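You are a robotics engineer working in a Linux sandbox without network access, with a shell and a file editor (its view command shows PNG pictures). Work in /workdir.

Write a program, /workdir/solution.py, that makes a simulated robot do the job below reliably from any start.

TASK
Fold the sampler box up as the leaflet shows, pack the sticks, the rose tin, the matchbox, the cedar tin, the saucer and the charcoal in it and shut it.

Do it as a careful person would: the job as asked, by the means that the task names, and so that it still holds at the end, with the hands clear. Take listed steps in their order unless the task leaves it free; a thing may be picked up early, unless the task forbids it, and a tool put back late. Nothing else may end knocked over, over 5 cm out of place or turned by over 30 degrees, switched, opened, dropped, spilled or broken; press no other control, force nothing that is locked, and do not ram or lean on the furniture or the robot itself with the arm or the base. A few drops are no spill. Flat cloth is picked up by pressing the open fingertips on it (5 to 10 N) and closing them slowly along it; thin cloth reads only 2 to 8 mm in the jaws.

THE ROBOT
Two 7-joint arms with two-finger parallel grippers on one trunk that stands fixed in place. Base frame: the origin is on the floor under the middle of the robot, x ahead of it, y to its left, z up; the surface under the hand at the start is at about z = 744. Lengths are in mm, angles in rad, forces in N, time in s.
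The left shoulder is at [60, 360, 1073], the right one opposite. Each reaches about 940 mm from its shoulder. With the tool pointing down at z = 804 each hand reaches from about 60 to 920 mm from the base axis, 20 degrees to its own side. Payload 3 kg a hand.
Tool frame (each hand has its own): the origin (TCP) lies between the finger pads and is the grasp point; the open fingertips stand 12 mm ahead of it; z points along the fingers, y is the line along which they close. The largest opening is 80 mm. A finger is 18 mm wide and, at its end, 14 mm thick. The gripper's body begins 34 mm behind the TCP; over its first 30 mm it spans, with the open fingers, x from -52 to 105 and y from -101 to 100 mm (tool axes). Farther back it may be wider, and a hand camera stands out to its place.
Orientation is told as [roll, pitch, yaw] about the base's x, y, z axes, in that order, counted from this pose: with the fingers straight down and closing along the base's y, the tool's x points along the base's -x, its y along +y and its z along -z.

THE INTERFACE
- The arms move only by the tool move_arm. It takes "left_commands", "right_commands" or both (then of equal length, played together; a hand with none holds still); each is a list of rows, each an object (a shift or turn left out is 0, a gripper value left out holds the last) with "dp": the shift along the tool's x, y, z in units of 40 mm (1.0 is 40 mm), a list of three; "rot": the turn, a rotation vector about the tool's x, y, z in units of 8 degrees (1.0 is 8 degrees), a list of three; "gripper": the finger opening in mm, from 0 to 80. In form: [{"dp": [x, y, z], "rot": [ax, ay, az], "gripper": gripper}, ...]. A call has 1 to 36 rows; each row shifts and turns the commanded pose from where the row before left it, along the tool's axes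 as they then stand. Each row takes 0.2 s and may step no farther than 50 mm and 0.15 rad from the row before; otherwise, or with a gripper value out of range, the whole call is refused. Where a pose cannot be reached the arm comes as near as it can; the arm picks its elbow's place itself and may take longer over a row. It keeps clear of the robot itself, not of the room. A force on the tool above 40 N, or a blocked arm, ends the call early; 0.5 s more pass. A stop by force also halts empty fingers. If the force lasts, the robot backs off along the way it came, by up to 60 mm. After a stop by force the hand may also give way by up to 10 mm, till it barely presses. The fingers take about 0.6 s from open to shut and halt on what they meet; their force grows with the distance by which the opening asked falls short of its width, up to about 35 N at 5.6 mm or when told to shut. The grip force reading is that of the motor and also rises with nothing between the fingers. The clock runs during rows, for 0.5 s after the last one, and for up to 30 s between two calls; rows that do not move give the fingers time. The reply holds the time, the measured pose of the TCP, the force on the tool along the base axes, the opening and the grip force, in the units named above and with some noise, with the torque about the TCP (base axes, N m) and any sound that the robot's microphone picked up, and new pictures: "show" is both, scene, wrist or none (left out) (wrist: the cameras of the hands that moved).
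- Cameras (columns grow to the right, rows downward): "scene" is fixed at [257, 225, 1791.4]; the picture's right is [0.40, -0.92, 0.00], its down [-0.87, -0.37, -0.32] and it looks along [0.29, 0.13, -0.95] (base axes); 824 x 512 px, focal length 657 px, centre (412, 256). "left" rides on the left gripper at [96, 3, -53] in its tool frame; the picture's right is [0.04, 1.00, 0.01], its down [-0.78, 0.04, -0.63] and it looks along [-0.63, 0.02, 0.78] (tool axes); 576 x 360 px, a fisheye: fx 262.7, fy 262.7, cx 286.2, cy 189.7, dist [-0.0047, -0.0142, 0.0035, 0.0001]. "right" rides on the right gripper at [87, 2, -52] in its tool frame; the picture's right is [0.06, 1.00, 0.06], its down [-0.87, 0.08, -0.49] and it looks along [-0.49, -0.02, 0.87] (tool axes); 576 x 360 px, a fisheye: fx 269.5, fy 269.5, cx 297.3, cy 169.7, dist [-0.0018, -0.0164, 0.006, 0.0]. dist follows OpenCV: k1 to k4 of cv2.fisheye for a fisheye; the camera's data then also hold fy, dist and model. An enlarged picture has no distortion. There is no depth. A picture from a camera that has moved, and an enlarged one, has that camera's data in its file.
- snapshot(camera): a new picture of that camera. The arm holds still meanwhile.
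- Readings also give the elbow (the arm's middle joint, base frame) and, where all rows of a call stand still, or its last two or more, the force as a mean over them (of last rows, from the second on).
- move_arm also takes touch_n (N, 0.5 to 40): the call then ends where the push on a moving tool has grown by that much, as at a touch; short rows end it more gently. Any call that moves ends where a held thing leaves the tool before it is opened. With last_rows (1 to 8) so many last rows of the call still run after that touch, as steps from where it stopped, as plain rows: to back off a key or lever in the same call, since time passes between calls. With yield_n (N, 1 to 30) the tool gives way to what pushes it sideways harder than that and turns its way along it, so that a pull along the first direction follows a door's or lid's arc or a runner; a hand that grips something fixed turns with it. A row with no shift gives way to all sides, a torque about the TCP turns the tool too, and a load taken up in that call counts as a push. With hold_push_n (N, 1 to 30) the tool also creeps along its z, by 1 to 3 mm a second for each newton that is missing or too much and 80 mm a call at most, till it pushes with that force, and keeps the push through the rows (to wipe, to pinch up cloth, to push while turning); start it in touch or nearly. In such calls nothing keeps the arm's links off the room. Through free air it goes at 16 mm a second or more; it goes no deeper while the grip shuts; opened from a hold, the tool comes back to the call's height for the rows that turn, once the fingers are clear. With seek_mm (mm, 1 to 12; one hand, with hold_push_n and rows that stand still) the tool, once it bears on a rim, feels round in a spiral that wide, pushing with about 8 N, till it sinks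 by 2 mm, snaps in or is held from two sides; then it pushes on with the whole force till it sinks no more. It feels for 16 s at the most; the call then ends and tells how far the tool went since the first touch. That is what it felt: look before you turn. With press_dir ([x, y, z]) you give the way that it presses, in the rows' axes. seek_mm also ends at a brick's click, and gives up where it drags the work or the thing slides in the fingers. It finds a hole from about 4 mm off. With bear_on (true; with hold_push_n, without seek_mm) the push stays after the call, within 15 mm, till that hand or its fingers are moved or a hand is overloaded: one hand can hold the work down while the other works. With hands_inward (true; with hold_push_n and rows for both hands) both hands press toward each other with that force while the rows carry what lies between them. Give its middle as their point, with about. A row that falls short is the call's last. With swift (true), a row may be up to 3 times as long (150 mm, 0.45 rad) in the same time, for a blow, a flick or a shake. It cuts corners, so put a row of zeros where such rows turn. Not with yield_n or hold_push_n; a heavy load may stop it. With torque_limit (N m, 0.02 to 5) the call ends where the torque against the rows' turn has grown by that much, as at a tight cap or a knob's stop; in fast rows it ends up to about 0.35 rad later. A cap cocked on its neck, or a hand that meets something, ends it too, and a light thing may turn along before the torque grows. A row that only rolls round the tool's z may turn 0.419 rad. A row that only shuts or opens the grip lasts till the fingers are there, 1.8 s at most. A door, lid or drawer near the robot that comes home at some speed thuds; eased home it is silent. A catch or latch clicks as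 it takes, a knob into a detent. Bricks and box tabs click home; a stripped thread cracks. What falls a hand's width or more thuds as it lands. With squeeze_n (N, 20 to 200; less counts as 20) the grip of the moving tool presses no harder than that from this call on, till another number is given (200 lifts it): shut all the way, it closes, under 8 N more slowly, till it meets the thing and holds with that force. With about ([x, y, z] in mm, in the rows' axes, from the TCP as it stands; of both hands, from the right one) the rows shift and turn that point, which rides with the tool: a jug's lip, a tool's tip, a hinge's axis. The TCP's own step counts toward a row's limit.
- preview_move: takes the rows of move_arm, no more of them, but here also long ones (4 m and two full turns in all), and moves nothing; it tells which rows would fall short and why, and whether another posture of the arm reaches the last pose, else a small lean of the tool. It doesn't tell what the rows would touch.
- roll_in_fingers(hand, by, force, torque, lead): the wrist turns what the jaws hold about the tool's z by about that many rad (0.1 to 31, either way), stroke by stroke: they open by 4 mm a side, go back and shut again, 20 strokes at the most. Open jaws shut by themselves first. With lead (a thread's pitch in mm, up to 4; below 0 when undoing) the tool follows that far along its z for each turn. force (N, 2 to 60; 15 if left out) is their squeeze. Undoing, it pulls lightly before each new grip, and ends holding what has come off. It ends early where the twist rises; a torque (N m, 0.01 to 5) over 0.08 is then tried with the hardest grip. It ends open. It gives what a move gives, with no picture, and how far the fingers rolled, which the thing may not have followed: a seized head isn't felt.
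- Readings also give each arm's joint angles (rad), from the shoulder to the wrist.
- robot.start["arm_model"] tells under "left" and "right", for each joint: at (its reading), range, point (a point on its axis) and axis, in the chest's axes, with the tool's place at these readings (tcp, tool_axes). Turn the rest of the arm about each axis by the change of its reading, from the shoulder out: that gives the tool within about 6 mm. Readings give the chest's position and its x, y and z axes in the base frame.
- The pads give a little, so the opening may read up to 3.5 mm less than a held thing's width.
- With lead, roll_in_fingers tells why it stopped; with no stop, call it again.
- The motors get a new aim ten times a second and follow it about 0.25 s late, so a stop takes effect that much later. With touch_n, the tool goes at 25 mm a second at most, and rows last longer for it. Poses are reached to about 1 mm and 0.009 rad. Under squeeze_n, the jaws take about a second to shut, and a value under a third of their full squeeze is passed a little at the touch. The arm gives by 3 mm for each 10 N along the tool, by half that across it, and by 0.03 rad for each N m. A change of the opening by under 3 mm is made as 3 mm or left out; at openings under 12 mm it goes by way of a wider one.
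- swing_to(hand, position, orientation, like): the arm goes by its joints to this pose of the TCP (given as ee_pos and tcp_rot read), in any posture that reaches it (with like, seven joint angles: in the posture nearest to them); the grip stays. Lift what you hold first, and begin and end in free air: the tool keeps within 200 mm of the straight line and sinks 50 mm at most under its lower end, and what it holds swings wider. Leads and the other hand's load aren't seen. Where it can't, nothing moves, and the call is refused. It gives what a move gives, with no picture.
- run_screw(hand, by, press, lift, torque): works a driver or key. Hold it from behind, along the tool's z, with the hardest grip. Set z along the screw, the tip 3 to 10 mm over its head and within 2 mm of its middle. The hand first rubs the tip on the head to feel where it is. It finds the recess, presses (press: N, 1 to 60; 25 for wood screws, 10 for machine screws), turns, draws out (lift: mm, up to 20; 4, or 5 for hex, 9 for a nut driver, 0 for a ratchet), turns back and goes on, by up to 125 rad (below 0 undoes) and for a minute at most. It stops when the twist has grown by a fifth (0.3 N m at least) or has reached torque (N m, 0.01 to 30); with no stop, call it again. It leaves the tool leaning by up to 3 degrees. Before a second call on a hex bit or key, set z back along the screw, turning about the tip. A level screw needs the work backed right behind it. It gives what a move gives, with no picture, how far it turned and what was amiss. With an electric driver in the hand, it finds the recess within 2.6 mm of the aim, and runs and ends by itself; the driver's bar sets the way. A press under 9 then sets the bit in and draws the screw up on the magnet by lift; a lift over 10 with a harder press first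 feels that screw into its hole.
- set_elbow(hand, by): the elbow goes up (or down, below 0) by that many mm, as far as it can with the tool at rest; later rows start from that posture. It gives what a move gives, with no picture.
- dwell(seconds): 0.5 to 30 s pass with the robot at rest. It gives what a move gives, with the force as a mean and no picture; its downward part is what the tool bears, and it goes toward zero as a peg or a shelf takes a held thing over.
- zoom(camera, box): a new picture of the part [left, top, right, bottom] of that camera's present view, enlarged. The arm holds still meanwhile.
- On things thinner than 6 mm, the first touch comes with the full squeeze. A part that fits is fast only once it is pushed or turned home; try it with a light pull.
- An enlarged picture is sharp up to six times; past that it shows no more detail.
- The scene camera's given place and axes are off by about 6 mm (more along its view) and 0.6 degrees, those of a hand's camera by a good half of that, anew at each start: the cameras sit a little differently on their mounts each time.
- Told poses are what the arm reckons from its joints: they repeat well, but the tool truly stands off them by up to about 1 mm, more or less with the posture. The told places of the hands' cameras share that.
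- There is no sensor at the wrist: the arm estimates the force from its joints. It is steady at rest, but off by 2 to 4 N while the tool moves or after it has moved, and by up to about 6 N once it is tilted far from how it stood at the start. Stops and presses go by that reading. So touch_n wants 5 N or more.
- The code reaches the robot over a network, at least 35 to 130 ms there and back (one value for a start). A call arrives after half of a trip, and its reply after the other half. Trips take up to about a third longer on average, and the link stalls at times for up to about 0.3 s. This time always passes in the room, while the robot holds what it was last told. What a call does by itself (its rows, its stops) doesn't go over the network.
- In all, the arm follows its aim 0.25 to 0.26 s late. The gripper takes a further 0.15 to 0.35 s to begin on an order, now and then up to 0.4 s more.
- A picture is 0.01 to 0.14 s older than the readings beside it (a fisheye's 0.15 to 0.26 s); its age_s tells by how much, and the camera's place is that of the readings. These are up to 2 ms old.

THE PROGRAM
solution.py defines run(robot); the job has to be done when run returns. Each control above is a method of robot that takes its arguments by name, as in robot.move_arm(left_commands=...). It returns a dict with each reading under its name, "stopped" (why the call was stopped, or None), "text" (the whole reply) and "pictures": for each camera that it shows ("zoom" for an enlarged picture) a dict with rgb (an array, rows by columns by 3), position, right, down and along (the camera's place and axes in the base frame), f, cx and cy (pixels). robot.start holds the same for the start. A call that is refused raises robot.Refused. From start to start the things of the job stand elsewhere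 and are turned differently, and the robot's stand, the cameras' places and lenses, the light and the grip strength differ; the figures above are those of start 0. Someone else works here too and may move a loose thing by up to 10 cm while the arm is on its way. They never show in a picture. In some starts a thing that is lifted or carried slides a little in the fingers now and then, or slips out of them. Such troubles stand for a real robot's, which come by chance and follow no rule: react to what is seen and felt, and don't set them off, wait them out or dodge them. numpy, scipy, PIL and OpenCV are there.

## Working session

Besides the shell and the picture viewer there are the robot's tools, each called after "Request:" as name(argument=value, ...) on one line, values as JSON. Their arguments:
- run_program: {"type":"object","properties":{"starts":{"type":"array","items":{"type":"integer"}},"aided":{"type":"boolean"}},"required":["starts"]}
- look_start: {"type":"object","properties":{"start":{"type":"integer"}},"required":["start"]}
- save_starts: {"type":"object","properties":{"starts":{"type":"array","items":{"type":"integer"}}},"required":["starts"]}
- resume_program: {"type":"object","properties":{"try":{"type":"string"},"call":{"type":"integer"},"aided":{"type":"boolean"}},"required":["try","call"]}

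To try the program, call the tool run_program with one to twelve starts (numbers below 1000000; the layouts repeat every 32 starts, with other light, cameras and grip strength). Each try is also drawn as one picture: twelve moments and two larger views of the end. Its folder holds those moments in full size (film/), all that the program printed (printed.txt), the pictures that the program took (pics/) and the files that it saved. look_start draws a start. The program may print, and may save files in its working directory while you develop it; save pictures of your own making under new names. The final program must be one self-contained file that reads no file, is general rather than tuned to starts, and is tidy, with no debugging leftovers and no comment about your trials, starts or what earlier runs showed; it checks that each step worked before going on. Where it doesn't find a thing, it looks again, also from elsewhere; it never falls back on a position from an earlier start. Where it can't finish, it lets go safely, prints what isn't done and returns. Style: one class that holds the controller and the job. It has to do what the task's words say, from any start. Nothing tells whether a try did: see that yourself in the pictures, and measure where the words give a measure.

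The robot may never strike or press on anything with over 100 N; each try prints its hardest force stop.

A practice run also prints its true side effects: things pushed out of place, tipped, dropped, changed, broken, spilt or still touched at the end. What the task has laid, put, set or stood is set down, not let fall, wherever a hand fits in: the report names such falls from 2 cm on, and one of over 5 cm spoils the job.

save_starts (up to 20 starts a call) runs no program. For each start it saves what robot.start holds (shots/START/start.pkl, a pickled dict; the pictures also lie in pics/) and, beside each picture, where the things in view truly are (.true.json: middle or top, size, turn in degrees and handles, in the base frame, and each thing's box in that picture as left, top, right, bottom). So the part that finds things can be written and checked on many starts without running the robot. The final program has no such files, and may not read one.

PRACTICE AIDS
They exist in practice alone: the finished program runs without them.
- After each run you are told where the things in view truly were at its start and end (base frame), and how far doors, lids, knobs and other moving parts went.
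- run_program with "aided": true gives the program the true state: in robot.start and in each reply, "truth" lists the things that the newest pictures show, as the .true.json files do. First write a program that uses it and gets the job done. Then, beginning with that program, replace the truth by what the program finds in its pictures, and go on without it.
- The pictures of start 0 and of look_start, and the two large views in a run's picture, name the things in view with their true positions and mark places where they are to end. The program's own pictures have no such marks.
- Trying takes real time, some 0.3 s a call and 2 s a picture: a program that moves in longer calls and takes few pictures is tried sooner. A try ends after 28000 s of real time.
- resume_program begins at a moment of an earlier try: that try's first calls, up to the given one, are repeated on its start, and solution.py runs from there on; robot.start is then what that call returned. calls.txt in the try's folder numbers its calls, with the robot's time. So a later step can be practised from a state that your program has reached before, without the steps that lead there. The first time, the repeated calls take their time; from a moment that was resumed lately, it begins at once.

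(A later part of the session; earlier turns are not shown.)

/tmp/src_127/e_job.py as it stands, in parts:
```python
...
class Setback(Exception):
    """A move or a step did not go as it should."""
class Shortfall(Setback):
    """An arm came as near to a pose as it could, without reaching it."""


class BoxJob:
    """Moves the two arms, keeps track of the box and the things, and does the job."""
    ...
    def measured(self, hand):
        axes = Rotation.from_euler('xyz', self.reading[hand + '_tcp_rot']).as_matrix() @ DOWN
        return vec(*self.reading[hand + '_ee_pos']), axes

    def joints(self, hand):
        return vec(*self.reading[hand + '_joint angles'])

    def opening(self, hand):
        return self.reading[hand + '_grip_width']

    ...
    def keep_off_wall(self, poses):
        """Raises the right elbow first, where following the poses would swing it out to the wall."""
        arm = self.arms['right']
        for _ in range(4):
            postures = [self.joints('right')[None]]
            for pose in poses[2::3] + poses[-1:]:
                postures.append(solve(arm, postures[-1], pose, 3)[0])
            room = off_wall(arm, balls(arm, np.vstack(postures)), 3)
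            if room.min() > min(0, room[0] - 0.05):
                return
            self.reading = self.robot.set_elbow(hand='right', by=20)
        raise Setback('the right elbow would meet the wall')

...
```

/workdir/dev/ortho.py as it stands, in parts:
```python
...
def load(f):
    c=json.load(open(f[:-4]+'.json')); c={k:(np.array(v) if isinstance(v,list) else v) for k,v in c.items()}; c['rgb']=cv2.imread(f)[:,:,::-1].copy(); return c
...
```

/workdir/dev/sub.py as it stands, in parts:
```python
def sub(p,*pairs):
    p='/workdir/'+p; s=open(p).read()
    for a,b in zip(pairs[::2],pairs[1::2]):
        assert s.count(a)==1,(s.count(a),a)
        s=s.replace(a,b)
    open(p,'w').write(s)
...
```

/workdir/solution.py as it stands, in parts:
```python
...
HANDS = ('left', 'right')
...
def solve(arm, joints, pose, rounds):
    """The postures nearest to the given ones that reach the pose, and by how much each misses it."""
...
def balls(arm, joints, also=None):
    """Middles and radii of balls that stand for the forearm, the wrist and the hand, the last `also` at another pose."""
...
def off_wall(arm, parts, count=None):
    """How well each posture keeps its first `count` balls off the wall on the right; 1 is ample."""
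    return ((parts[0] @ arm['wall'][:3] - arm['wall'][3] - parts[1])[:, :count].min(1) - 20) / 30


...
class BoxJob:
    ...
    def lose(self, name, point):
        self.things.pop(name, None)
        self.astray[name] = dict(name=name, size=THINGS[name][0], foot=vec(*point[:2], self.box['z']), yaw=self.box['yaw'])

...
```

View /workdir/runs/127_start514/film.png

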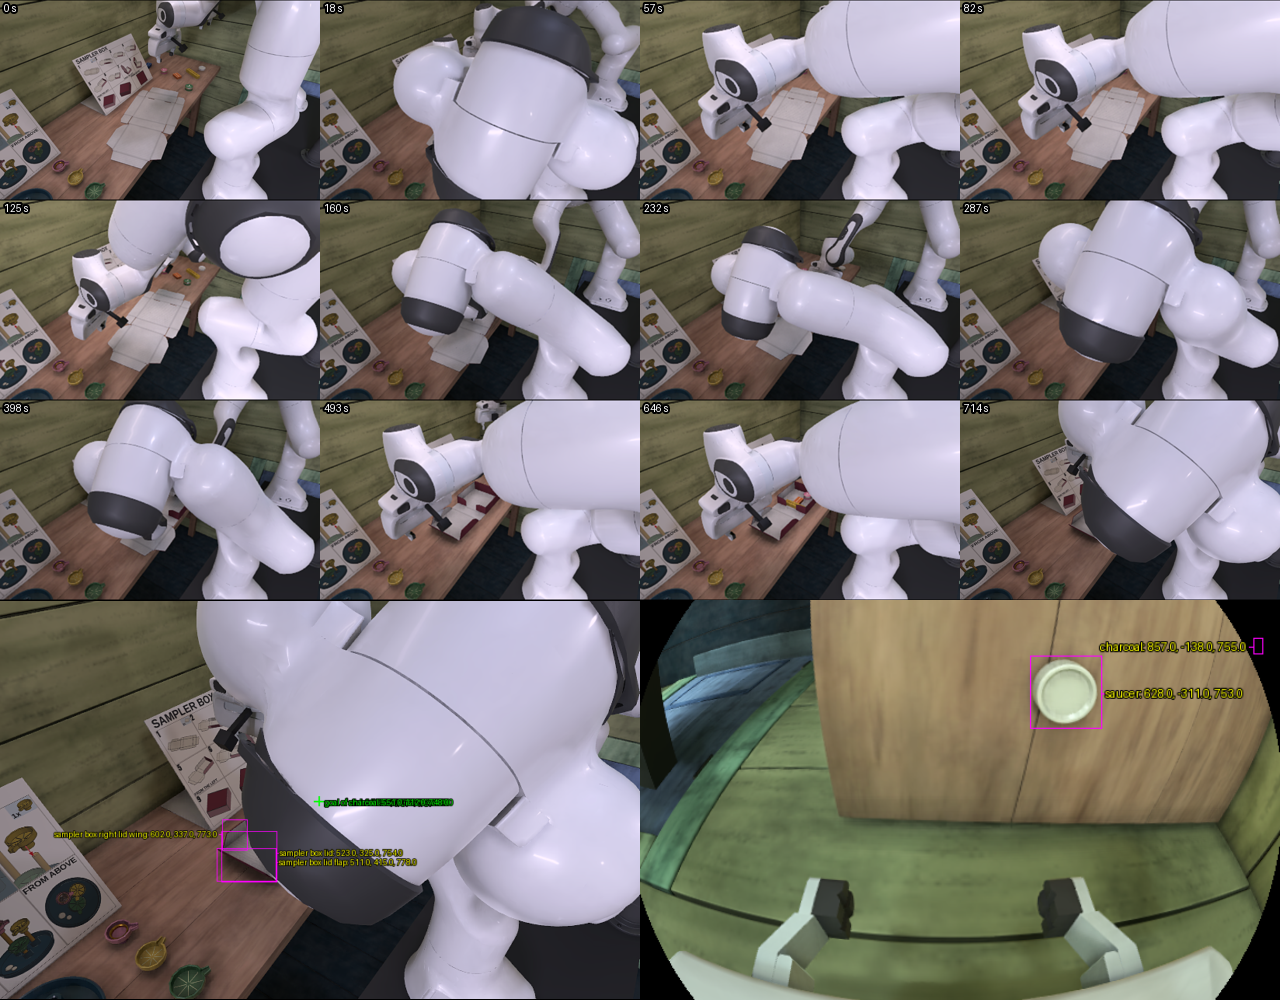

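View /workdir/out/ends127.png

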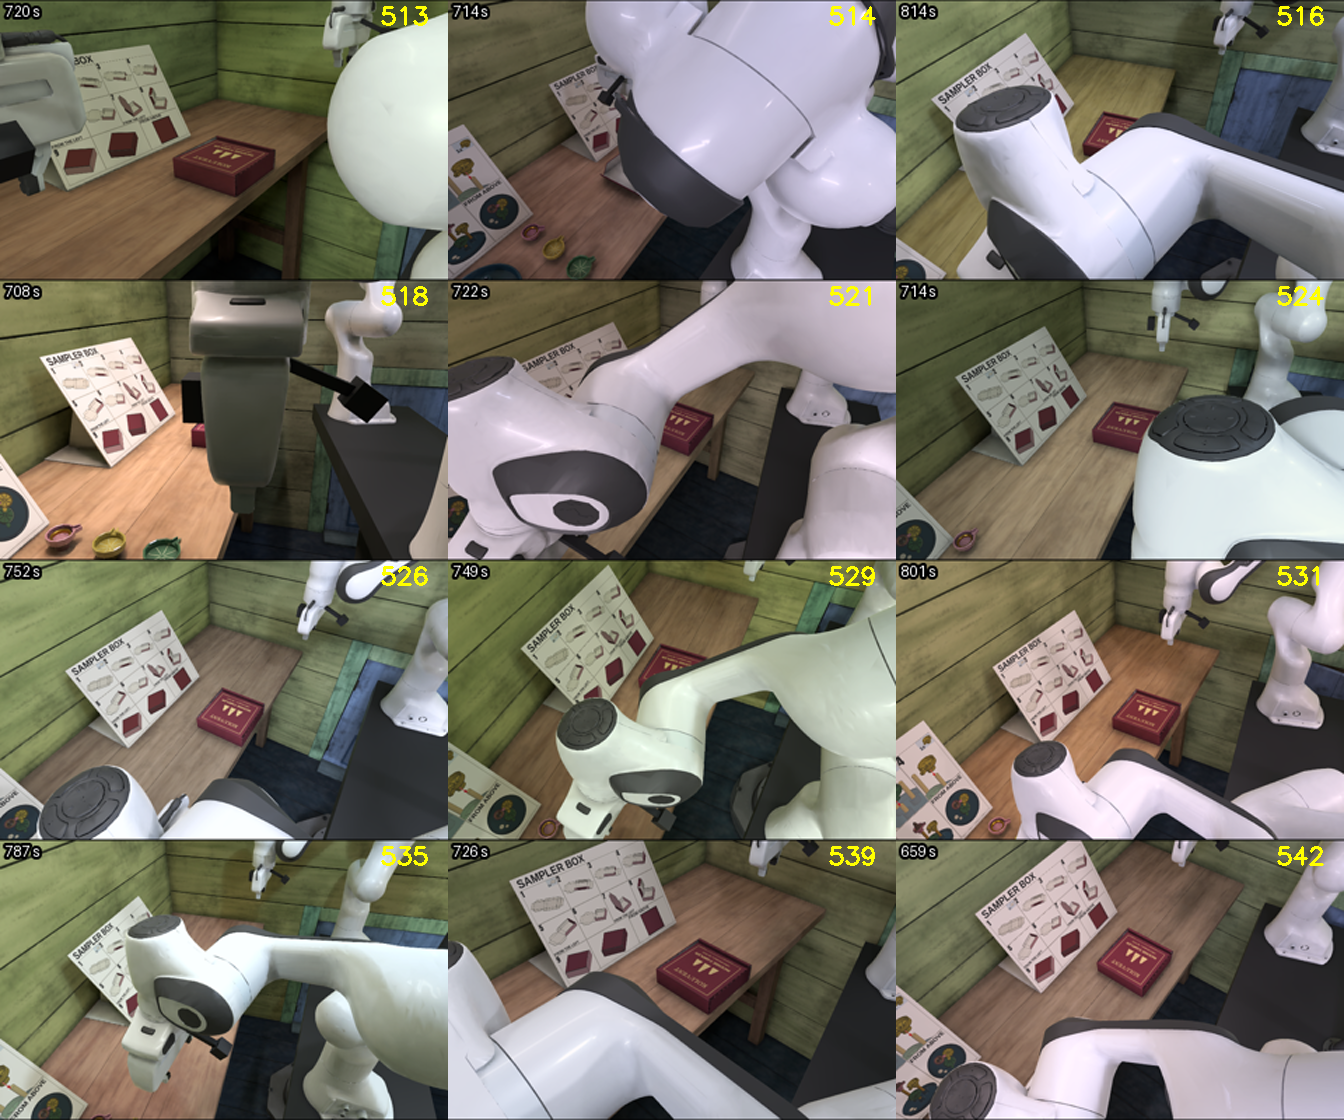

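```bash
cd /workdir; grep "^==" runs/114_start418/log.txt | tail -5; grep -A10 "def review" src/e_job.py; dev/py <<'EOF'
from load import *
S=pickle.load(open('/workdir/runs/114_start418/states.pkl','rb'))
for k,v in S.items():
    s=pickle.loads(v)
    if s['next']=='pack_saucer': j=s['job']; print(k,{a:round(float(j['box'][a]),1) for a in ('x','y','z','yaw')},j['edge'],j['leaflet'],{n:t['foot'] for n,t in j['things'].items()})
EOF
```

```text
== pack_cedar_tin MARK 417 811s
== pack_saucer MARK 439 840s
== pack_charcoal MARK 462 874s
== shut_lid MARK 504 932s
== END MARK 539 1003s
    def review(self):
        """Looks at the whole box from above, without counting on what was known of it."""
        for shift in (0, 60, -60):
            known, before = self.box, self.to_base((0, 0, 0))
            for hand, y, yaw in (('left', 230, -90), ('right', -110, 90)):
                self.travel(hand, self.within_reach(hand, self.pose((-20, y + shift, 270), rz(yaw))), height=270)
            self.move(*[[raised(self.aim[hand], 0, 80)] for hand in HANDS], hold=1)
            if self.look(*HANDS, widely=True) < 0.4:
                self.box = known
            elif np.linalg.norm(self.to_box(before)) < 30:
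                return
439 {'x': 589.5, 'y': 99.8, 'z': 745.0, 'yaw': 7.4} [array([377.6, 166.9, 745. ]), np.float64(7.721421817520625)] -254.0 {'charcoal': array([ 857.5, -138.6,  745. ]), 'saucer': array([ 546.2, -348.7,  745. ])}
```

```bash
cd /workdir; dev/py <<'EOF'
from sub import *
sub('src/e_job.py',"raise Setback('the right elbow would meet the wall')","raise Shortfall('the right elbow would meet the wall')",
'"""An arm came as near to a pose as it could, without reaching it."""','"""An arm does not get to a pose from its present posture."""')
EOF
cat > dev/x.py <<'EOF'
_pack=Dev.pack
def pack(s,n):
    if not getattr(s,'synced',0):
        s.synced=1; s.aim={h:s.measured(h) for h in HANDS}; s.jaws={h:float(round(s.opening(h))) for h in HANDS}; s.box.update(x=551.,y=110.); s.lose('saucer',s.things['saucer']['foot']); raise Setback('sync')
    _pack(s,n)
Dev.pack=pack
def kow(s,poses):
    arm=s.arms['right']; P=[s.joints('right')[None]]
    for pose in poses[2::3]+poses[-1:]: P.append(solve(arm,P[-1],pose,3)[0])
    B=balls(arm,np.vstack(P)); room=off_wall(arm,B,3)
    if room.min()<.3: s.p('  W',room.round(2).tolist(),s.joints('right').round(2).tolist(),((B[0]@arm['wall'][:3]-arm['wall'][3]-B[1])[[0,-1],:7]).round().tolist(),f0(poses[0][0]),f0(poses[-1][0]))
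    try: BoxJob.keep_off_wall(s,poses)
    except Setback: B=balls(arm,s.joints('right')[None]); s.p('  W refused',s.joints('right').round(2).tolist(),((B[0]@arm['wall'][:3]-arm['wall'][3]-B[1])[0,:7]).round().tolist()); raise
Dev.keep_off_wall=kow
EOF
X=dev/x.py STOP=pack_charcoal dev/build 114_start418 439
```

```text
(no output)
```

Request:
resume_program(try="127_start514", call=444)

```text
start 514: the program ran to its end; ended at 812 s after 91 calls; force stops 0; side effects: none; picture: runs/128_start514/film.png
truly, at the start (base frame, mm): sampler box middle [520.0, 186.0, 746.0], turned 21.0 degrees; sticks middle [556.0, -248.0, 755.0], turned -20.0 degrees; sampler box inside top [519.0, 188.0, 748.0], turned 21.0 degrees; rose tin middle [721.0, -146.0, 756.0], turned -108.0 degrees; matchbox middle [620.0, -157.0, 753.0], turned -21.0 degrees; cedar tin middle [486.0, -88.0, 756.0], turned -165.0 degrees; saucer middle [544.0, -349.0, 753.0], turned 128.0 degrees; charcoal middle [857.0, -138.0, 755.0], turned 110.0 degrees; sampler box front wall middle [560.0, 82.0, 746.0], turned to -0.0 degrees (shut 90.0, open 0.0); sampler box wall top middle [570.0, 56.0, 746.0], turned to -0.0 degrees (shut 90.0, open 0.0); sampler box inner wall middle [580.0, 31.0, 746.0], turned to -0.0 degrees (shut 90.0, open 0.0); sampler box left front ear middle [457.0, 41.0, 746.0], turned to -0.0 degrees (shut 90.0, open 0.0); sampler box left side middle [416.0, 146.0, 746.0], turned to 0.0 degrees (shut 90.0, open 0.0); sampler box right front ear middle [664.0, 121.0, 746.0], turned to -0.0 degrees (shut 90.0, open 0.0); sampler box right side middle [624.0, 226.0, 746.0], turned to 0.0 degrees (shut 90.0, open 0.0); box leaflet middle [796.0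, 183.0, 878.0], turned -82.0 degrees
truly, at the end (base frame, mm): sampler box middle [551.0, 110.0, 746.0], turned 7.0 degrees; sticks middle [532.0, 171.0, 758.0], turned 8.0 degrees; sampler box inside top [551.0, 112.0, 748.0], turned 7.0 degrees; rose tin middle [532.0, 61.0, 759.0], turned -120.0 degrees; matchbox middle [545.0, 127.0, 756.0], turned -82.0 degrees; cedar tin middle [594.0, 140.0, 759.0], turned -96.0 degrees; saucer middle [504.0, 111.0, 756.0], turned -156.0 degrees; sampler box left side middle [465.0, 99.0, 771.0], turned to 89.2 degrees (shut 90.0, open 0.0); sampler box wall top middle [562.0, 27.0, 796.0], turned to 89.1 degrees (shut 90.0, open 0.0); sampler box left back ear middle [481.0, 184.0, 771.0], turned to 91.3 degrees (shut 90.0, open 0.0); sampler box inner wall middle [561.0, 31.0, 771.0], turned to 90.1 degrees (shut 90.0, open 0.0); sampler box front wall middle [562.0, 24.0, 771.0], turned to 89.4 degrees (shut 90.0, open 0.0); sampler box right back ear middle [599.0, 200.0, 771.0], turned to 89.9 degrees (shut 90.0, open 0.0); sampler box right side middle [637.0, 121.0, 771.0], turned to 89.2 degrees (shut 90.0, open 0.0); sampler box back wall middle [536.0, 220.0, 747.0], turned to 0.9 degrees (shut 90.0, open 0.0); sampler box right front ear middle [619.0, 35.0, 771.0], turned to 89.6 degrees (shut 90.0, open 0.0)
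truly, parts that move: sampler box front wall turns from 90 (shut) to 0 (open) degrees: -0 at the start, -0.1 to 90.9 on the way, 89.4 at the end; sampler box wall top turns from 90 (shut) to 0 (open) degrees: -0 at the start, -0 to 98.8 on the way, 89.1 at the end; sampler box inner wall turns from 90 (shut) to 0 (open) degrees: -0 at the start, -0 to 107.9 on the way, 90.1 at the end; sampler box left front ear turns from 90 (shut) to 0 (open) degrees: -0 at the start, -0 to 108.7 on the way, 89.6 at the end; sampler box left side turns from 90 (shut) to 0 (open) degrees: 0 at the start, 0 to 132.8 on the way, 89.2 at the end; sampler box right front ear turns from 90 (shut) to 0 (open) degrees: -0 at the start, -0 to 96.4 on the way, 89.6 at the end; sampler box right side turns from 90 (shut) to 0 (open) degrees: 0 at the start, 0 to 133.9 on the way, 89.2 at the end; sampler box back wall turns from 90 (shut) to 0 (open) degrees: -0 at the start, -2.4 to 86.8 on the way, 0.9 at the end
pack the saucer sync
```

```bash
cd /workdir; cut -c1-300 runs/128_start514/log.txt | grep -v "^  L" | head -48; grep -E "^  [PF!]|SETBACK" runs/128_start514/log.txt | cut -c1-200
```

```text
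== pack_saucer MARK 439 0s
!! SETBACK sync []
    m #444 withdraw:3 r[-66 -455 50] F[0 1 -1] w72.2 c575
    m #445 withdraw:3 l[-95 456 258] F[0 0 -1] w80.0 c571
    m #446 travel l[-20 229 270] F[-0 1 -0] w80.0 [1.4 -0.8 -1.2 2.4 -0.8 1.2 -0.8] [100 582 1309]
    m #447 withdraw:3 r[-66 -454 154] F[0 2 -0] w72.2 c484
  W [1.9, -0.33, -1.04] [1.01, 0.13, -0.97, 2.45, 0.13, 0.62, 1.35] [[196.0, 77.0, 125.0, 149.0, 206.0, 172.0, 93.0], [106.0, -11.0, 45.0, 89.0, 169.0, 154.0, 75.0]] [545 -350 911] [543 -339 1015]
  W refused [1.01, 0.13, -0.97, 2.45, 0.13, 0.62, 1.35] [196.0, 77.0, 125.0, 149.0, 206.0, 172.0, 93.0]
    m #451 withdraw:3 r[-66 -455 154] F[1 1 0] w72.2 c485
    m #452 travel r[-20 -110 270] F[1 1 -0] w72.2 [-0.1 0.3 0.8 1.9 -0.3 1.0 -0.9] [212 -319 1359]
    m #453 review:6 l[-20 230 270] F[0 -0 0] w80.0 r[-20 -110 270] F[1 1 -0] w80.0 c232
    m #456 travel l[-91 461 238] F[-0 -1 1] w80.0 [0.6 -0.8 -1.1 2.6 -0.8 1.1 0.1] [-65 532 1320]
    m #457 travel r[-63 -440 158] F[2 3 -1] w80.0 [0.3 0.1 -0.3 2.4 0.0 0.6 -0.1] [164 -349 1383]
    m #458 look_down:2 r[-63 -440 158] F[2 3 -1] w80.0 c650
    m #460 travel r[-63 -440 158] F[1 2 -0] w80.0 [-0.1 0.1 0.2 2.4 -0.0 0.6 -1.5] [164 -359 1383]
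    m #461 look_down:2 r[-63 -440 158] F[1 2 -1] w80.0 c652
    m #463 travel r[-62 -441 158] F[1 3 -2] w80.0 [-0.5 0.1 0.6 2.4 -0.1 0.6 -2.8] [165 -370 1382]
    m #464 look_down:2 r[-62 -441 158] F[1 3 -2] w80.0 c656
  F #465 saucer 19s sau? [27 -424 0] [50 48 28] True
    m #466 travel r[27 -425 148] F[1 1 -1] w80.0 [0.0 0.3 0.1 2.1 -0.0 0.7 -0.5] [233 -350 1350]
    m #467 reach_for:25 r[27 -425 95] F[1 2 -1] w71.9 c644
  A #468 r sau? mv8
    m #469 withdraw:3 r[27 -425 148] F[1 2 -2] w71.9 c645
    m #470 travel r[21 -429 148] F[1 2 -2] w71.9 [0.2 0.3 -0.1 2.2 0.0 0.7 -1.3] [228 -338 1352]
    m #471 reach_for:25 r[21 -429 95] F[2 3 -2] w71.9 c642
  A #472 r sau? mv3
    m #473 take:4 r[24 -429 27] F[0 2 -1] w71.9 c634
    m #474 take:5 r[24 -429 4] F[1 2 -1] w71.9 c631
    m #475 take:7 r[25 -429 4] F[1 2 -2] w47.0 c632
    m #477 carry:19 r[24 -429 38] F[2 2 -3] w47.0 c632
  H #478 [0.0 0.0 0.0] sau? w47.0
    m #479 carry:21 r[-5 -200 38] F[1 1 -5] w47.0 c454
  H #480 [0.0 0.0 0.0] sau? w47.0
    m #481 set_down:3 r[-5 -200 32] F[1 1 -1] w47.0 c454
    m #482 set_down:4 r[-5 -200 7] F[1 2 -1] w47.0 c458
    m #483 set_down:6 r[-5 -200 7] F[1 1 -0] w47.0 c458
    m #484 set_down:7 r[-5 -200 4] F[1 2 -1] w47.0 c459
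    m #485 set_down:8 r[-5 -200 4] F[1 2 -0] w51.0 c459
    m #486 set_down:9 r[-5 -200 29] F[0 1 -2] w51.0 c455
    m #487 set_down:10 r[-5 -201 98] F[-1 1 -1] w51.0 c454
    m #488 withdraw:3 r[-5 -201 148] F[1 3 -2] w51.0 c457
    m #489 travel r[-5 -200 148] F[1 1 -3] w51.0 [-0.1 0.4 0.6 2.1 -0.3 0.7 -1.0] [241 -333 1343]
    m #490 reach_for:25 r[-5 -200 95] F[0 2 0] w72.2 c487
  A #491 r sau? mv5
    m #492 take:4 r[-1 -201 26] F[3 2 -1] w72.2 c499
    m #493 take:5 r[-0 -201 4] F[2 2 1] w72.2 c504
    m #494 take:7 r[-1 -200 4] F[2 2 1] w46.7 c505
    m #496 carry:19 r[-1 -201 38] F[1 1 -2] w46.7 c497
!! SETBACK sync []
  F #465 saucer 19s sau? [27 -424 0] [50 48 28] True
  P #529 [-0.5 3.0] sau?
```

```bash
cd /workdir; cut -c1-110 runs/128_start514/log.txt | sed -n '/#496/,$p' | grep -E "^  [A-Z]|set_down:7|take:7"; dev/build final; diff /tmp/solution_127.py solution.py; rm -rf /tmp/src_129; cp -r src /tmp/src_129; cp solution.py /tmp/solution_129.py; grep -n "Shortfall" solution.py
```

```text
  H #497 [0.0 0.0 0.0] sau? w46.7
  H #499 [-0.2 0.1 0.2] sau? w46.7
    m #503 set_down:7 r[-47 3 7] F[1 2 -1] w46.7 c357
  L #507 pack:11 0.44 mv[8 7 0]
  A #512 r sau? mv0
    m #515 take:7 r[-56 -0 8] F[1 4 -1] w46.7 c356
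  H #518 [-0.2 0.0 0.0] sau? w46.7
  H #520 [-0.0 0.0 0.4] sau? w46.7
    m #524 set_down:7 r[-48 3 8] F[0 2 0] w46.7 c356
  L #528 pack:11 0.48 mv[0 0 0]
  P #529 [-0.5 3.0] sau?
922c922
<     """An arm came as near to a pose as it could, without reaching it."""
---
>     """An arm does not get to a pose from its present posture."""
1030c1030
<         raise Setback('the right elbow would meet the wall')
---
>         raise Shortfall('the right elbow would meet the wall')
921:class Shortfall(Setback):
1016:                raise Setback(stopped) if stopped else Shortfall(f'the {short[0]} hand fell short')
1030:        raise Shortfall('the right elbow would meet the wall')
1044:        with suppress(Shortfall):
```

Request:
run_program(starts=[544,546,555,557,559,562,563,565,570,572,573,575])

```text
start 544: the program ran to its end; ended at 862 s after 548 calls; force stops 0; side effects: none; picture: runs/129_start544/film.png
truly, at the start (base frame, mm): sampler box middle [468.0, 395.0, 745.0], turned 27.0 degrees; sticks middle [680.0, 168.0, 754.0], turned 29.0 degrees; sampler box inside top [467.0, 397.0, 747.0], turned 27.0 degrees; rose tin middle [628.0, 216.0, 755.0], turned 141.0 degrees; matchbox middle [824.0, 107.0, 752.0], turned -174.0 degrees; cedar tin middle [808.0, 287.0, 755.0], turned 36.0 degrees; saucer middle [576.0, 147.0, 752.0], turned 100.0 degrees; charcoal middle [704.0, 75.0, 754.0], turned 122.0 degrees; sampler box left side middle [369.0, 344.0, 745.0], turned to 0.0 degrees (shut 90.0, open 0.0); sampler box left front ear middle [420.0, 244.0, 745.0], turned to -0.0 degrees (shut 90.0, open 0.0); sampler box front wall middle [519.0, 296.0, 745.0], turned to -0.0 degrees (shut 90.0, open 0.0); sampler box wall top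 middle [531.0, 271.0, 745.0], turned to -0.0 degrees (shut 90.0, open 0.0); sampler box left back ear middle [319.0, 443.0, 745.0], turned to 0.0 degrees (shut 90.0, open 0.0); sampler box inner wall middle [544.0, 247.0, 745.0], turned to 0.0 degrees (shut 90.0, open 0.0); sampler box back wall middle [417.0, 494.0, 745.0], turned to -0.0 degrees (shut 90.0, open 0.0); sampler box right side middle [567.0, 446.0, 745.0], turned to 0.0 degrees (shut 90.0, open 0.0)
truly, at the end (base frame, mm): sampler box back wall middle [484.0, 340.0, 770.0], turned to 87.6 degrees (shut 90.0, open 0.0); box leaflet middle [694.0, 560.0, 877.0], turned -55.0 degrees; sampler box left back ear middle [438.0, 302.0, 770.0], turned to 89.5 degrees (shut 90.0, open 0.0); sampler box lid middle [530.0, 274.0, 791.0], turned to 94.7 degrees (shut 90.0, open 0.0); sampler box right side middle [605.0, 318.0, 770.0], turned to 89.6 degrees (shut 90.0, open 0.0); sampler box left lid wing middle [466.0, 225.0, 772.0], turned to 93.9 degrees (shut 90.0, open 0.0); sampler box left side middle [464.0, 218.0, 770.0], turned to 89.6 degrees (shut 90.0, open 0.0); yellow leaf bowl middle [197.0, 833.0, 759.0], turned -40.0 degrees; pink leaf bowl middle [266.0, 883.0, 759.0], turned -90.0 degrees; sampler box left front ear middle [535.0, 167.0, 770.0], turned to 89.6 degrees (shut 90.0, open 0.0); sampler box wall top middle [582.0, 199.0, 795.0], turned to 88.2 degrees (shut 90.0, open 0.0)
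truly, parts that move: sampler box left side turns from 90 (shut) to 0 (open) degrees: 0 at the start, 0 to 134 on the way, 89.6 at the end; sampler box left front ear turns from 90 (shut) to 0 (open) degrees: -0 at the start, -0.1 to 107.8 on the way, 89.6 at the end; sampler box front wall turns from 90 (shut) to 0 (open) degrees: -0 at the start, -0 to 90.6 on the way, 89.4 at the end; sampler box wall top turns from 90 (shut) to 0 (open) degrees: -0 at the start, -0 to 98.8 on the way, 88.2 at the end; sampler box left back ear turns from 90 (shut) to 0 (open) degrees: 0 at the start, 0 to 90 on the way, 89.5 at the end; sampler box inner wall turns from 90 (shut) to 0 (open) degrees: 0 at the start, 0 to 107.8 on the way, 91 at the end; sampler box back wall turns from 90 (shut) to 0 (open) degrees: -0 at the start, -2.5 to 90.5 on the way, 87.6 at the end; sampler box right side turns from 90 (shut) to 0 (open) degrees: 0 at the start, 0 to 134.3 on the way, 89.6 at the end
pack the charcoal: the charcoal is not between the fingers

start 546: the program ran to its end; ended at 704 s after 485 calls; force stops 0; side effects: none; picture: runs/129_start546/film.png
truly, at the start (base frame, mm): sampler box middle [520.0, 186.0, 746.0], turned 21.0 degrees; sticks middle [556.0, -247.0, 755.0], turned -20.0 degrees; sampler box inside top [519.0, 188.0, 748.0], turned 21.0 degrees; rose tin middle [721.0, -146.0, 756.0], turned -108.0 degrees; matchbox middle [620.0, -157.0, 753.0], turned -21.0 degrees; cedar tin middle [486.0, -88.0, 756.0], turned -165.0 degrees; saucer middle [544.0, -349.0, 753.0], turned 128.0 degrees; charcoal middle [857.0, -138.0, 755.0], turned 110.0 degrees; sampler box front wall middle [560.0, 83.0, 746.0], turned to -0.0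 degrees (shut 90.0, open 0.0); sampler box wall top middle [570.0, 57.0, 746.0], turned to -0.0 degrees (shut 90.0, open 0.0); sampler box left side middle [416.0, 146.0, 746.0], turned to 0.0 degrees (shut 90.0, open 0.0); sampler box inner wall middle [580.0, 31.0, 746.0], turned to -0.0 degrees (shut 90.0, open 0.0); sampler box left front ear middle [457.0, 41.0, 746.0], turned to -0.0 degrees (shut 90.0, open 0.0); sampler box right side middle [624.0, 226.0, 746.0], turned to 0.0 degrees (shut 90.0, open 0.0); sampler box right front ear middle [664.0, 122.0, 746.0], turned to -0.0 degrees (shut 90.0, open 0.0); sampler box back wall middle [480.0, 290.0, 746.0], turned to -0.0 degrees (shut 90.0, open 0.0)
truly, at the end (base frame, mm): sampler box inside top [558.0, 98.0, 748.0], turned 8.0 degrees; green leaf bowl middle [390.0, 643.0, 760.0], turned -102.0 degrees; pink leaf bowl middle [567.0, 668.0, 760.0], turned -117.0 degrees; sampler box left front ear middle [512.0, 6.0, 771.0], turned to 89.6 degrees (shut 90.0, open 0.0); sampler box wall top middle [569.0, 13.0, 796.0], turned to 88.4 degrees (shut 90.0, open 0.0); blue pond dish middle [496.0, 829.0, 759.0], turned -82.0 degrees; sampler box front wall middle [569.0, 10.0, 771.0], turned to 89.4 degrees (shut 90.0, open 0.0); sampler box inner wall middle [568.0, 17.0, 772.0], turned to 90.8 degrees (shut 90.0, open 0.0); sampler box lid flap middle [568.0, 21.0, 769.0], turned to 84.9 degrees (shut 90.0, open 0.0); sampler box left side middle [472.0, 85.0, 771.0], turned to 89.6 degrees (shut 90.0, open 0.0); sampler box left lid wing middle [477.0, 90.0, 773.0], turned to 92.7 degrees (shut 90.0, open 0.0); sampler box left back ear middle [488.0, 171.0, 771.0], turned to 89.6 degrees (shut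 90.0, open 0.0)
truly, parts that move: sampler box front wall turns from 90 (shut) to 0 (open) degrees: -0 at the start, -0.1 to 91.3 on the way, 89.4 at the end; sampler box wall top turns from 90 (shut) to 0 (open) degrees: -0 at the start, -0.1 to 98.9 on the way, 88.4 at the end; sampler box left side turns from 90 (shut) to 0 (open) degrees: 0 at the start, 0 to 133.1 on the way, 89.6 at the end; sampler box inner wall turns from 90 (shut) to 0 (open) degrees: -0 at the start, -0 to 109.2 on the way, 90.8 at the end; sampler box left front ear turns from 90 (shut) to 0 (open) degrees: -0 at the start, -0 to 109 on the way, 89.6 at the end; sampler box right side turns from 90 (shut) to 0 (open) degrees: 0 at the start, 0 to 132 on the way, 89.6 at the end; sampler box right front ear turns from 90 (shut) to 0 (open) degrees: -0 at the start, -0 to 107.4 on the way, 89.6 at the end; sampler box back wall turns from 90 (shut) to 0 (open) degrees: -0 at the start, -2.4 to 90.5 on the way, 87.6 at the end

start 555: the program ran to its end; ended at 795 s after 536 calls; force stops 1, the hardest at 40 N; side effects: sampler rose was dropped, not set down; picture: runs/129_start555/film.png
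truly, at the start (base frame, mm): sampler box middle [621.0, -12.0, 734.0], turned -3.0 degrees; sticks middle [783.0, -223.0, 742.0], turned -158.0 degrees; sampler box inside top [621.0, -11.0, 735.0], turned -3.0 degrees; rose tin middle [922.0, -255.0, 743.0], turned 74.0 degrees; matchbox middle [822.0, -276.0, 740.0], turned -173.0 degrees; cedar tin middle [622.0, -259.0, 743.0], turned -8.0 degrees; saucer middle [890.0, -363.0, 740.0], turned 156.0 degrees; charcoal middle [698.0, -417.0, 742.0], turned 179.0 degrees; sampler box left back ear middle [516.0, 104.0, 734.0], turned to 0.0 degrees (shut 90.0, open 0.0); sampler box back wall middle [627.0, 99.0, 734.0], turned to -0.0 degrees (shut 90.0, open 0.0); sampler box left front ear middle [505.0, -119.0, 734.0], turned to -0.0 degrees (shut 90.0, open 0.0); sampler box left lid wing middle [531.0, 213.0, 734.0], turned to 0.0 degrees (shut 90.0, open 0.0); sampler box lid middle [632.0, 205.0, 734.0], turned to 0.0 degrees (shut 90.0, open 0.0); sampler box inner wall middle [613.0, -179.0, 734.0], turned to 0.0 degrees (shut 90.0, open 0.0); sampler box left side middle [510.0, -7.0, 734.0], turned to 0.0 degrees (shut 90.0, open 0.0); sampler box wall top middle [615.0, -151.0, 734.0], turned to -0.0 degrees (shut 90.0, open 0.0)
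truly, at the end (base frame, mm): rose tin middle [-56.0, -173.0, 70.0], turned -176.0 degrees; sampler box left front ear middle [500.0, -107.0, 758.0], turned to 89.6 degrees (shut 90.0, open 0.0); sampler box wall top middle [557.0, -105.0, 783.0], turned to 88.4 degrees (shut 90.0, open 0.0); sampler box front wall middle [557.0, -108.0, 758.0], turned to 89.4 degrees (shut 90.0, open 0.0); sampler box inner wall middle [557.0, -101.0, 759.0], turned to 90.8 degrees (shut 90.0, open 0.0); sampler box left side middle [467.0, -25.0, 758.0], turned to 89.6 degrees (shut 90.0, open 0.0); sampler box left lid wing middle [473.0, -20.0, 760.0], turned to 93.7 degrees (shut 90.0, open 0.0); sampler box lid middle [553.0, -14.0, 779.0], turned to 94.7 degrees (shut 90.0, open 0.0); sampler box right side middle [640.0, -18.0, 758.0], turned to 89.6 degrees (shut 90.0, open 0.0); sampler box left back ear middle [491.0, 60.0, 758.0], turned to 89.6 degrees (shut 90.0, open 0.0); sampler box back wall middle [550.0, 66.0, 758.0], turned to 87.6 degrees (shut 90.0, open 0.0)
truly, parts that move: sampler box left back ear turns from 90 (shut) to 0 (open) degrees: 0 at the start, -0.1 to 91.6 on the way, 89.6 at the end; sampler box back wall turns from 90 (shut) to 0 (open) degrees: -0 at the start, -2.4 to 90.5 on the way, 87.6 at the end; sampler box left front ear turns from 90 (shut) to 0 (open) degrees: -0 at the start, -0.1 to 108.1 on the way, 89.6 at the end; sampler box left lid wing turns from 90 (shut) to 0 (open) degrees: 0 at the start, 0 to 172 on the way, 93.7 at the end; sampler box lid turns from 90 (shut) to 0 (open) degrees: 0 at the start, -1.1 to 94.7 on the way, 94.7 at the end; sampler box inner wall turns from 90 (shut) to 0 (open) degrees: 0 at the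 start, 0 to 108.7 on the way, 90.8 at the end; sampler box left side turns from 90 (shut) to 0 (open) degrees: 0 at the start, 0 to 133.4 on the way, 89.6 at the end; sampler box wall top turns from 90 (shut) to 0 (open) degrees: -0 at the start, -0.1 to 99 on the way, 88.4 at the end
pack the rose tin: stopped in row 1 (right hand): the force on the tool passed its limit at 40 N (the readings are from after the stop); the commanded pose is now the measured one

start 557: the program ran to its end; ended at 764 s after 490 calls; force stops 1, the hardest at 40 N; side effects: none; picture: runs/129_start557/film.png
truly, at the start (base frame, mm): sampler box middle [523.0, 68.0, 743.0], turned 6.0 degrees; sticks middle [540.0, -236.0, 752.0], turned 82.0 degrees; sampler box inside top [523.0, 70.0, 745.0], turned 6.0 degrees; rose tin middle [461.0, -243.0, 753.0], turned 53.0 degrees; matchbox middle [767.0, -218.0, 750.0], turned 65.0 degrees; cedar tin middle [608.0, -287.0, 753.0], turned -16.0 degrees; saucer middle [559.0, -356.0, 750.0], turned 43.0 degrees; charcoal middle [729.0, -320.0, 752.0], turned -134.0 degrees; sampler box left side middle [413.0, 56.0, 743.0], turned to 0.0 degrees (shut 90.0, open 0.0); sampler box back wall middle [511.0, 179.0, 743.0], turned to -0.0 degrees (shut 90.0, open 0.0); sampler box front wall middle [535.0, -42.0, 743.0], turned to -0.0 degrees (shut 90.0, open 0.0); sampler box left back ear middle [401.0, 166.0, 743.0], turned to 0.0 degrees (shut 90.0, open 0.0); sampler box left front ear middle [425.0, -56.0, 743.0], turned to -0.0 degrees (shut 90.0, open 0.0); sampler box wall top middle [538.0, -70.0, 743.0], turned to -0.0 degrees (shut 90.0, open 0.0); sampler box right side middle [634.0, 81.0, 743.0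], turned to 0.0 degrees (shut 90.0, open 0.0); sampler box inner wall middle [541.0, -97.0, 743.0], turned to 0.0 degrees (shut 90.0, open 0.0)
truly, at the end (base frame, mm): sampler box inside top [523.0, 18.0, 745.0], turned 3.0 degrees; yellow leaf bowl middle [491.0, 586.0, 757.0], turned -72.0 degrees; pink leaf bowl middle [576.0, 592.0, 757.0], turned -122.0 degrees; sampler box wall top middle [527.0, -67.0, 792.0], turned to 88.0 degrees (shut 90.0, open 0.0); sampler box left front ear middle [470.0, -70.0, 768.0], turned to 89.6 degrees (shut 90.0, open 0.0); sampler box front wall middle [527.0, -71.0, 768.0], turned to 89.4 degrees (shut 90.0, open 0.0); sampler box inner wall middle [527.0, -64.0, 768.0], turned to 91.2 degrees (shut 90.0, open 0.0); sampler box lid flap middle [527.0, -59.0, 765.0], turned to 85.0 degrees (shut 90.0, open 0.0); sampler box left side middle [436.0, 12.0, 768.0], turned to 89.6 degrees (shut 90.0, open 0.0); sampler box left lid wing middle [442.0, 17.0, 770.0], turned to 94.2 degrees (shut 90.0, open 0.0); sampler box lid middle [523.0, 23.0, 789.0], turned to 94.7 degrees (shut 90.0, open 0.0); sampler box right side middle [610.0, 20.0, 768.0], turned to 89.6 degrees (shut 90.0, open 0.0); burner leaflet middle [726.0, 771.0, 874.0], turned -87.0 degrees; sampler box left back ear middle [460.0, 96.0, 768.0], turned to 89.6 degrees (shut 90.0, open 0.0)
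truly, parts that move: sampler box left side turns from 90 (shut) to 0 (open) degrees: 0 at the start, 0 to 133.7 on the way, 89.6 at the end; sampler box back wall turns from 90 (shut) to 0 (open) degrees: -0 at the start, -2.6 to 90.5 on the way, 87.6 at the end; sampler box front wall turns from 90 (shut) to 0 (open) degrees: -0 at the start, -0.1 to 90.7 on the way, 89.4 at the end; sampler box left back ear turns from 90 (shut) to 0 (open) degrees: 0 at the start, 0 to 91.1 on the way, 89.6 at the end; sampler box left front ear turns from 90 (shut) to 0 (open) degrees: -0 at the start, -0 to 107.1 on the way, 89.6 at the end; sampler box wall top turns from 90 (shut) to 0 (open) degrees: -0 at the start, -0 to 98.8 on the way, 88 at the end; sampler box right side turns from 90 (shut) to 0 (open) degrees: 0 at the start, 0 to 134.7 on the way, 89.6 at the end; sampler box inner wall turns from 90 (shut) to 0 (open) degrees: 0 at the start, 0 to 109.3 on the way, 91.2 at the end
pack the charcoal: the charcoal is not between the fingers

start 559: the program ran to its end; ended at 731 s after 476 calls; force stops 0; side effects: none; picture: runs/129_start559/film.png
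truly, at the start (base frame, mm): sampler box middle [522.0, 9.0, 742.0], turned 12.0 degrees; sticks middle [549.0, -387.0, 751.0], turned -143.0 degrees; sampler box inside top [521.0, 10.0, 744.0], turned 12.0 degrees; rose tin middle [735.0, -283.0, 752.0], turned -99.0 degrees; matchbox middle [829.0, -279.0, 749.0], turned 18.0 degrees; cedar tin middle [673.0, -336.0, 752.0], turned 109.0 degrees; saucer middle [506.0, -232.0, 749.0], turned 64.0 degrees; charcoal middle [646.0, -223.0, 751.0], turned -26.0 degrees; sampler box left side middle [413.0, -14.0, 742.0], turned to -0.0 degrees (shut 90.0, open 0.0); sampler box left back ear middle [390.0, 94.0, 742.0], turned to 0.0 degrees (shut 90.0, open 0.0); sampler box inner wall middle [556.0, -154.0, 742.0], turned to -0.0 degrees (shut 90.0, open 0.0); sampler box back wall middle [499.0, 118.0, 742.0], turned to -0.0 degrees (shut 90.0, open 0.0); sampler box wall top middle [551.0, -127.0, 742.0], turned to -0.0 degrees (shut 90.0, open 0.0); sampler box left front ear middle [437.0, -124.0, 742.0], turned to -0.0 degrees (shut 90.0, open 0.0); sampler box left lid wing middle [377.0, 203.0, 742.0], turned to 0.0 degrees (shut 90.0, open 0.0); sampler box front wall middle [545.0, -100.0, 742.0], turned to -0.0 degrees (shut 90.0, open 0.0)
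truly, at the end (base frame, mm): sampler box inside top [503.0, 7.0, 744.0], turned 2.0 degrees; yellow leaf bowl middle [551.0, 563.0, 756.0], turned -72.0 degrees; sampler box wall top middle [507.0, -78.0, 792.0], turned to 88.0 degrees (shut 90.0, open 0.0); sampler box left front ear middle [449.0, -80.0, 767.0], turned to 89.6 degrees (shut 90.0, open 0.0); sampler box front wall middle [507.0, -81.0, 767.0], turned to 89.4 degrees (shut 90.0, open 0.0); sampler box inner wall middle [507.0, -74.0, 768.0], turned to 91.2 degrees (shut 90.0, open 0.0); pink leaf bowl middle [636.0, 568.0, 756.0], turned -122.0 degrees; blue pond dish middle [578.0, 735.0, 755.0], turned -87.0 degrees; sampler box left side middle [417.0, 2.0, 767.0], turned to 89.6 degrees (shut 90.0, open 0.0); sampler box lid middle [503.0, 13.0, 788.0], turned to 94.7 degrees (shut 90.0, open 0.0); sampler box left lid wing middle [423.0, 7.0, 769.0], turned to 94.4 degrees (shut 90.0, open 0.0); sampler box right side middle [590.0, 9.0, 767.0], turned to 89.6 degrees (shut 90.0, open 0.0); sampler box left back ear middle [441.0, 87.0, 767.0], turned to 89.6 degrees (shut 90.0, open 0.0); sampler box back wall middle [500.0, 93.0, 767.0], turned to 87.6 degrees (shut 90.0, open 0.0)
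truly, parts that move: sampler box left side turns from 90 (shut) to 0 (open) degrees: -0 at the start, -0 to 133 on the way, 89.6 at the end; sampler box left back ear turns from 90 (shut) to 0 (open) degrees: 0 at the start, 0 to 91.4 on the way, 89.6 at the end; sampler box inner wall turns from 90 (shut) to 0 (open) degrees: -0 at the start, -0 to 108.8 on the way, 91.2 at the end; sampler box back wall turns from 90 (shut) to 0 (open) degrees: -0 at the start, -2.6 to 90.5 on the way, 87.6 at the end; sampler box wall top turns from 90 (shut) to 0 (open) degrees: -0 at the start, -0.1 to 99 on the way, 88 at the end; sampler box left front ear turns from 90 (shut) to 0 (open) degrees: -0 at the start, -0 to 107.6 on the way, 89.6 at the end; sampler box left lid wing turns from 90 (shut) to 0 (open) degrees: 0 at the start, 0 to 172 on the way, 94.4 at the end; sampler box front wall turns from 90 (shut) to 0 (open) degrees: -0 at the start, -0 to 91.3 on the way, 89.4 at the end

start 562: the program ran to its end; ended at 807 s after 516 calls; force stops 0; side effects: none; picture: runs/129_start562/film.png
truly, at the start (base frame, mm): sampler box middle [435.0, 102.0, 748.0], turned 7.0 degrees; sticks middle [502.0, -186.0, 757.0], turned 56.0 degrees; sampler box inside top [435.0, 104.0, 750.0], turned 7.0 degrees; rose tin middle [644.0, -112.0, 758.0], turned 3.0 degrees; matchbox middle [410.0, -162.0, 755.0], turned -33.0 degrees; cedar tin middle [496.0, -316.0, 758.0], turned -159.0 degrees; saucer middle [582.0, -298.0, 755.0], turned -74.0 degrees; charcoal middle [673.0, -255.0, 757.0], turned -81.0 degrees; sampler box right side middle [546.0, 115.0, 748.0], turned to 0.0 degrees (shut 90.0, open 0.0); sampler box front wall middle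 [448.0, -9.0, 748.0], turned to -0.0 degrees (shut 90.0, open 0.0); sampler box right front ear middle [559.0, 3.0, 748.0], turned to -0.0 degrees (shut 90.0, open 0.0); sampler box wall top middle [451.0, -36.0, 748.0], turned to -0.0 degrees (shut 90.0, open 0.0); sampler box inner wall middle [455.0, -64.0, 748.0], turned to 0.0 degrees (shut 90.0, open 0.0); sampler box back wall middle [423.0, 212.0, 748.0], turned to -0.0 degrees (shut 90.0, open 0.0); sampler box left side middle [325.0, 89.0, 748.0], turned to 0.0 degrees (shut 90.0, open 0.0); sampler box right back ear middle [533.0, 225.0, 748.0], turned to 0.0 degrees (shut 90.0, open 0.0)
truly, at the end (base frame, mm): sampler box middle [517.0, 64.0, 748.0], turned 10.0 degrees; sampler box left front ear middle [476.0, -28.0, 773.0], turned to 89.6 degrees (shut 90.0, open 0.0); sampler box wall top middle [532.0, -18.0, 798.0], turned to 87.8 degrees (shut 90.0, open 0.0); sampler box front wall middle [533.0, -22.0, 773.0], turned to 89.4 degrees (shut 90.0, open 0.0); sampler box inner wall middle [531.0, -15.0, 774.0], turned to 91.4 degrees (shut 90.0, open 0.0); burner leaflet middle [591.0, 827.0, 880.0], turned -79.0 degrees; sampler box left side middle [432.0, 49.0, 773.0], turned to 89.6 degrees (shut 90.0, open 0.0); sampler box left lid wing middle [437.0, 54.0, 775.0], turned to 93.8 degrees (shut 90.0, open 0.0); sampler box lid middle [516.0, 71.0, 794.0], turned to 94.7 degrees (shut 90.0, open 0.0)
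truly, parts that move: sampler box right side turns from 90 (shut) to 0 (open) degrees: 0 at the start, 0 to 134.3 on the way, 89.6 at the end; sampler box front wall turns from 90 (shut) to 0 (open) degrees: -0 at the start, -0 to 90.6 on the way, 89.4 at the end; sampler box right front ear turns from 90 (shut) to 0 (open) degrees: -0 at the start, -0.2 to 91.1 on the way, 89.6 at the end; sampler box wall top turns from 90 (shut) to 0 (open) degrees: -0 at the start, -0 to 98.8 on the way, 87.8 at the end; sampler box inner wall turns from 90 (shut) to 0 (open) degrees: 0 at the start, 0 to 108.5 on the way, 91.4 at the end; sampler box back wall turns from 90 (shut) to 0 (open) degrees: -0 at the start, -2.5 to 90.5 on the way, 87.6 at the end; sampler box left side turns from 90 (shut) to 0 (open) degrees: 0 at the start, 0 to 134.2 on the way, 89.6 at the end; sampler box right back ear turns from 90 (shut) to 0 (open) degrees: 0 at the start, -0.2 to 90.1 on the way, 89.5 at the end
pack the matchbox: a finger met something beside the matchbox
pack the matchbox: a finger met something beside the matchbox

start 563: the program ran to its end; ended at 981 s after 573 calls; force stops 2, the hardest at 40 N; side effects: none; picture: runs/129_start563/film.png
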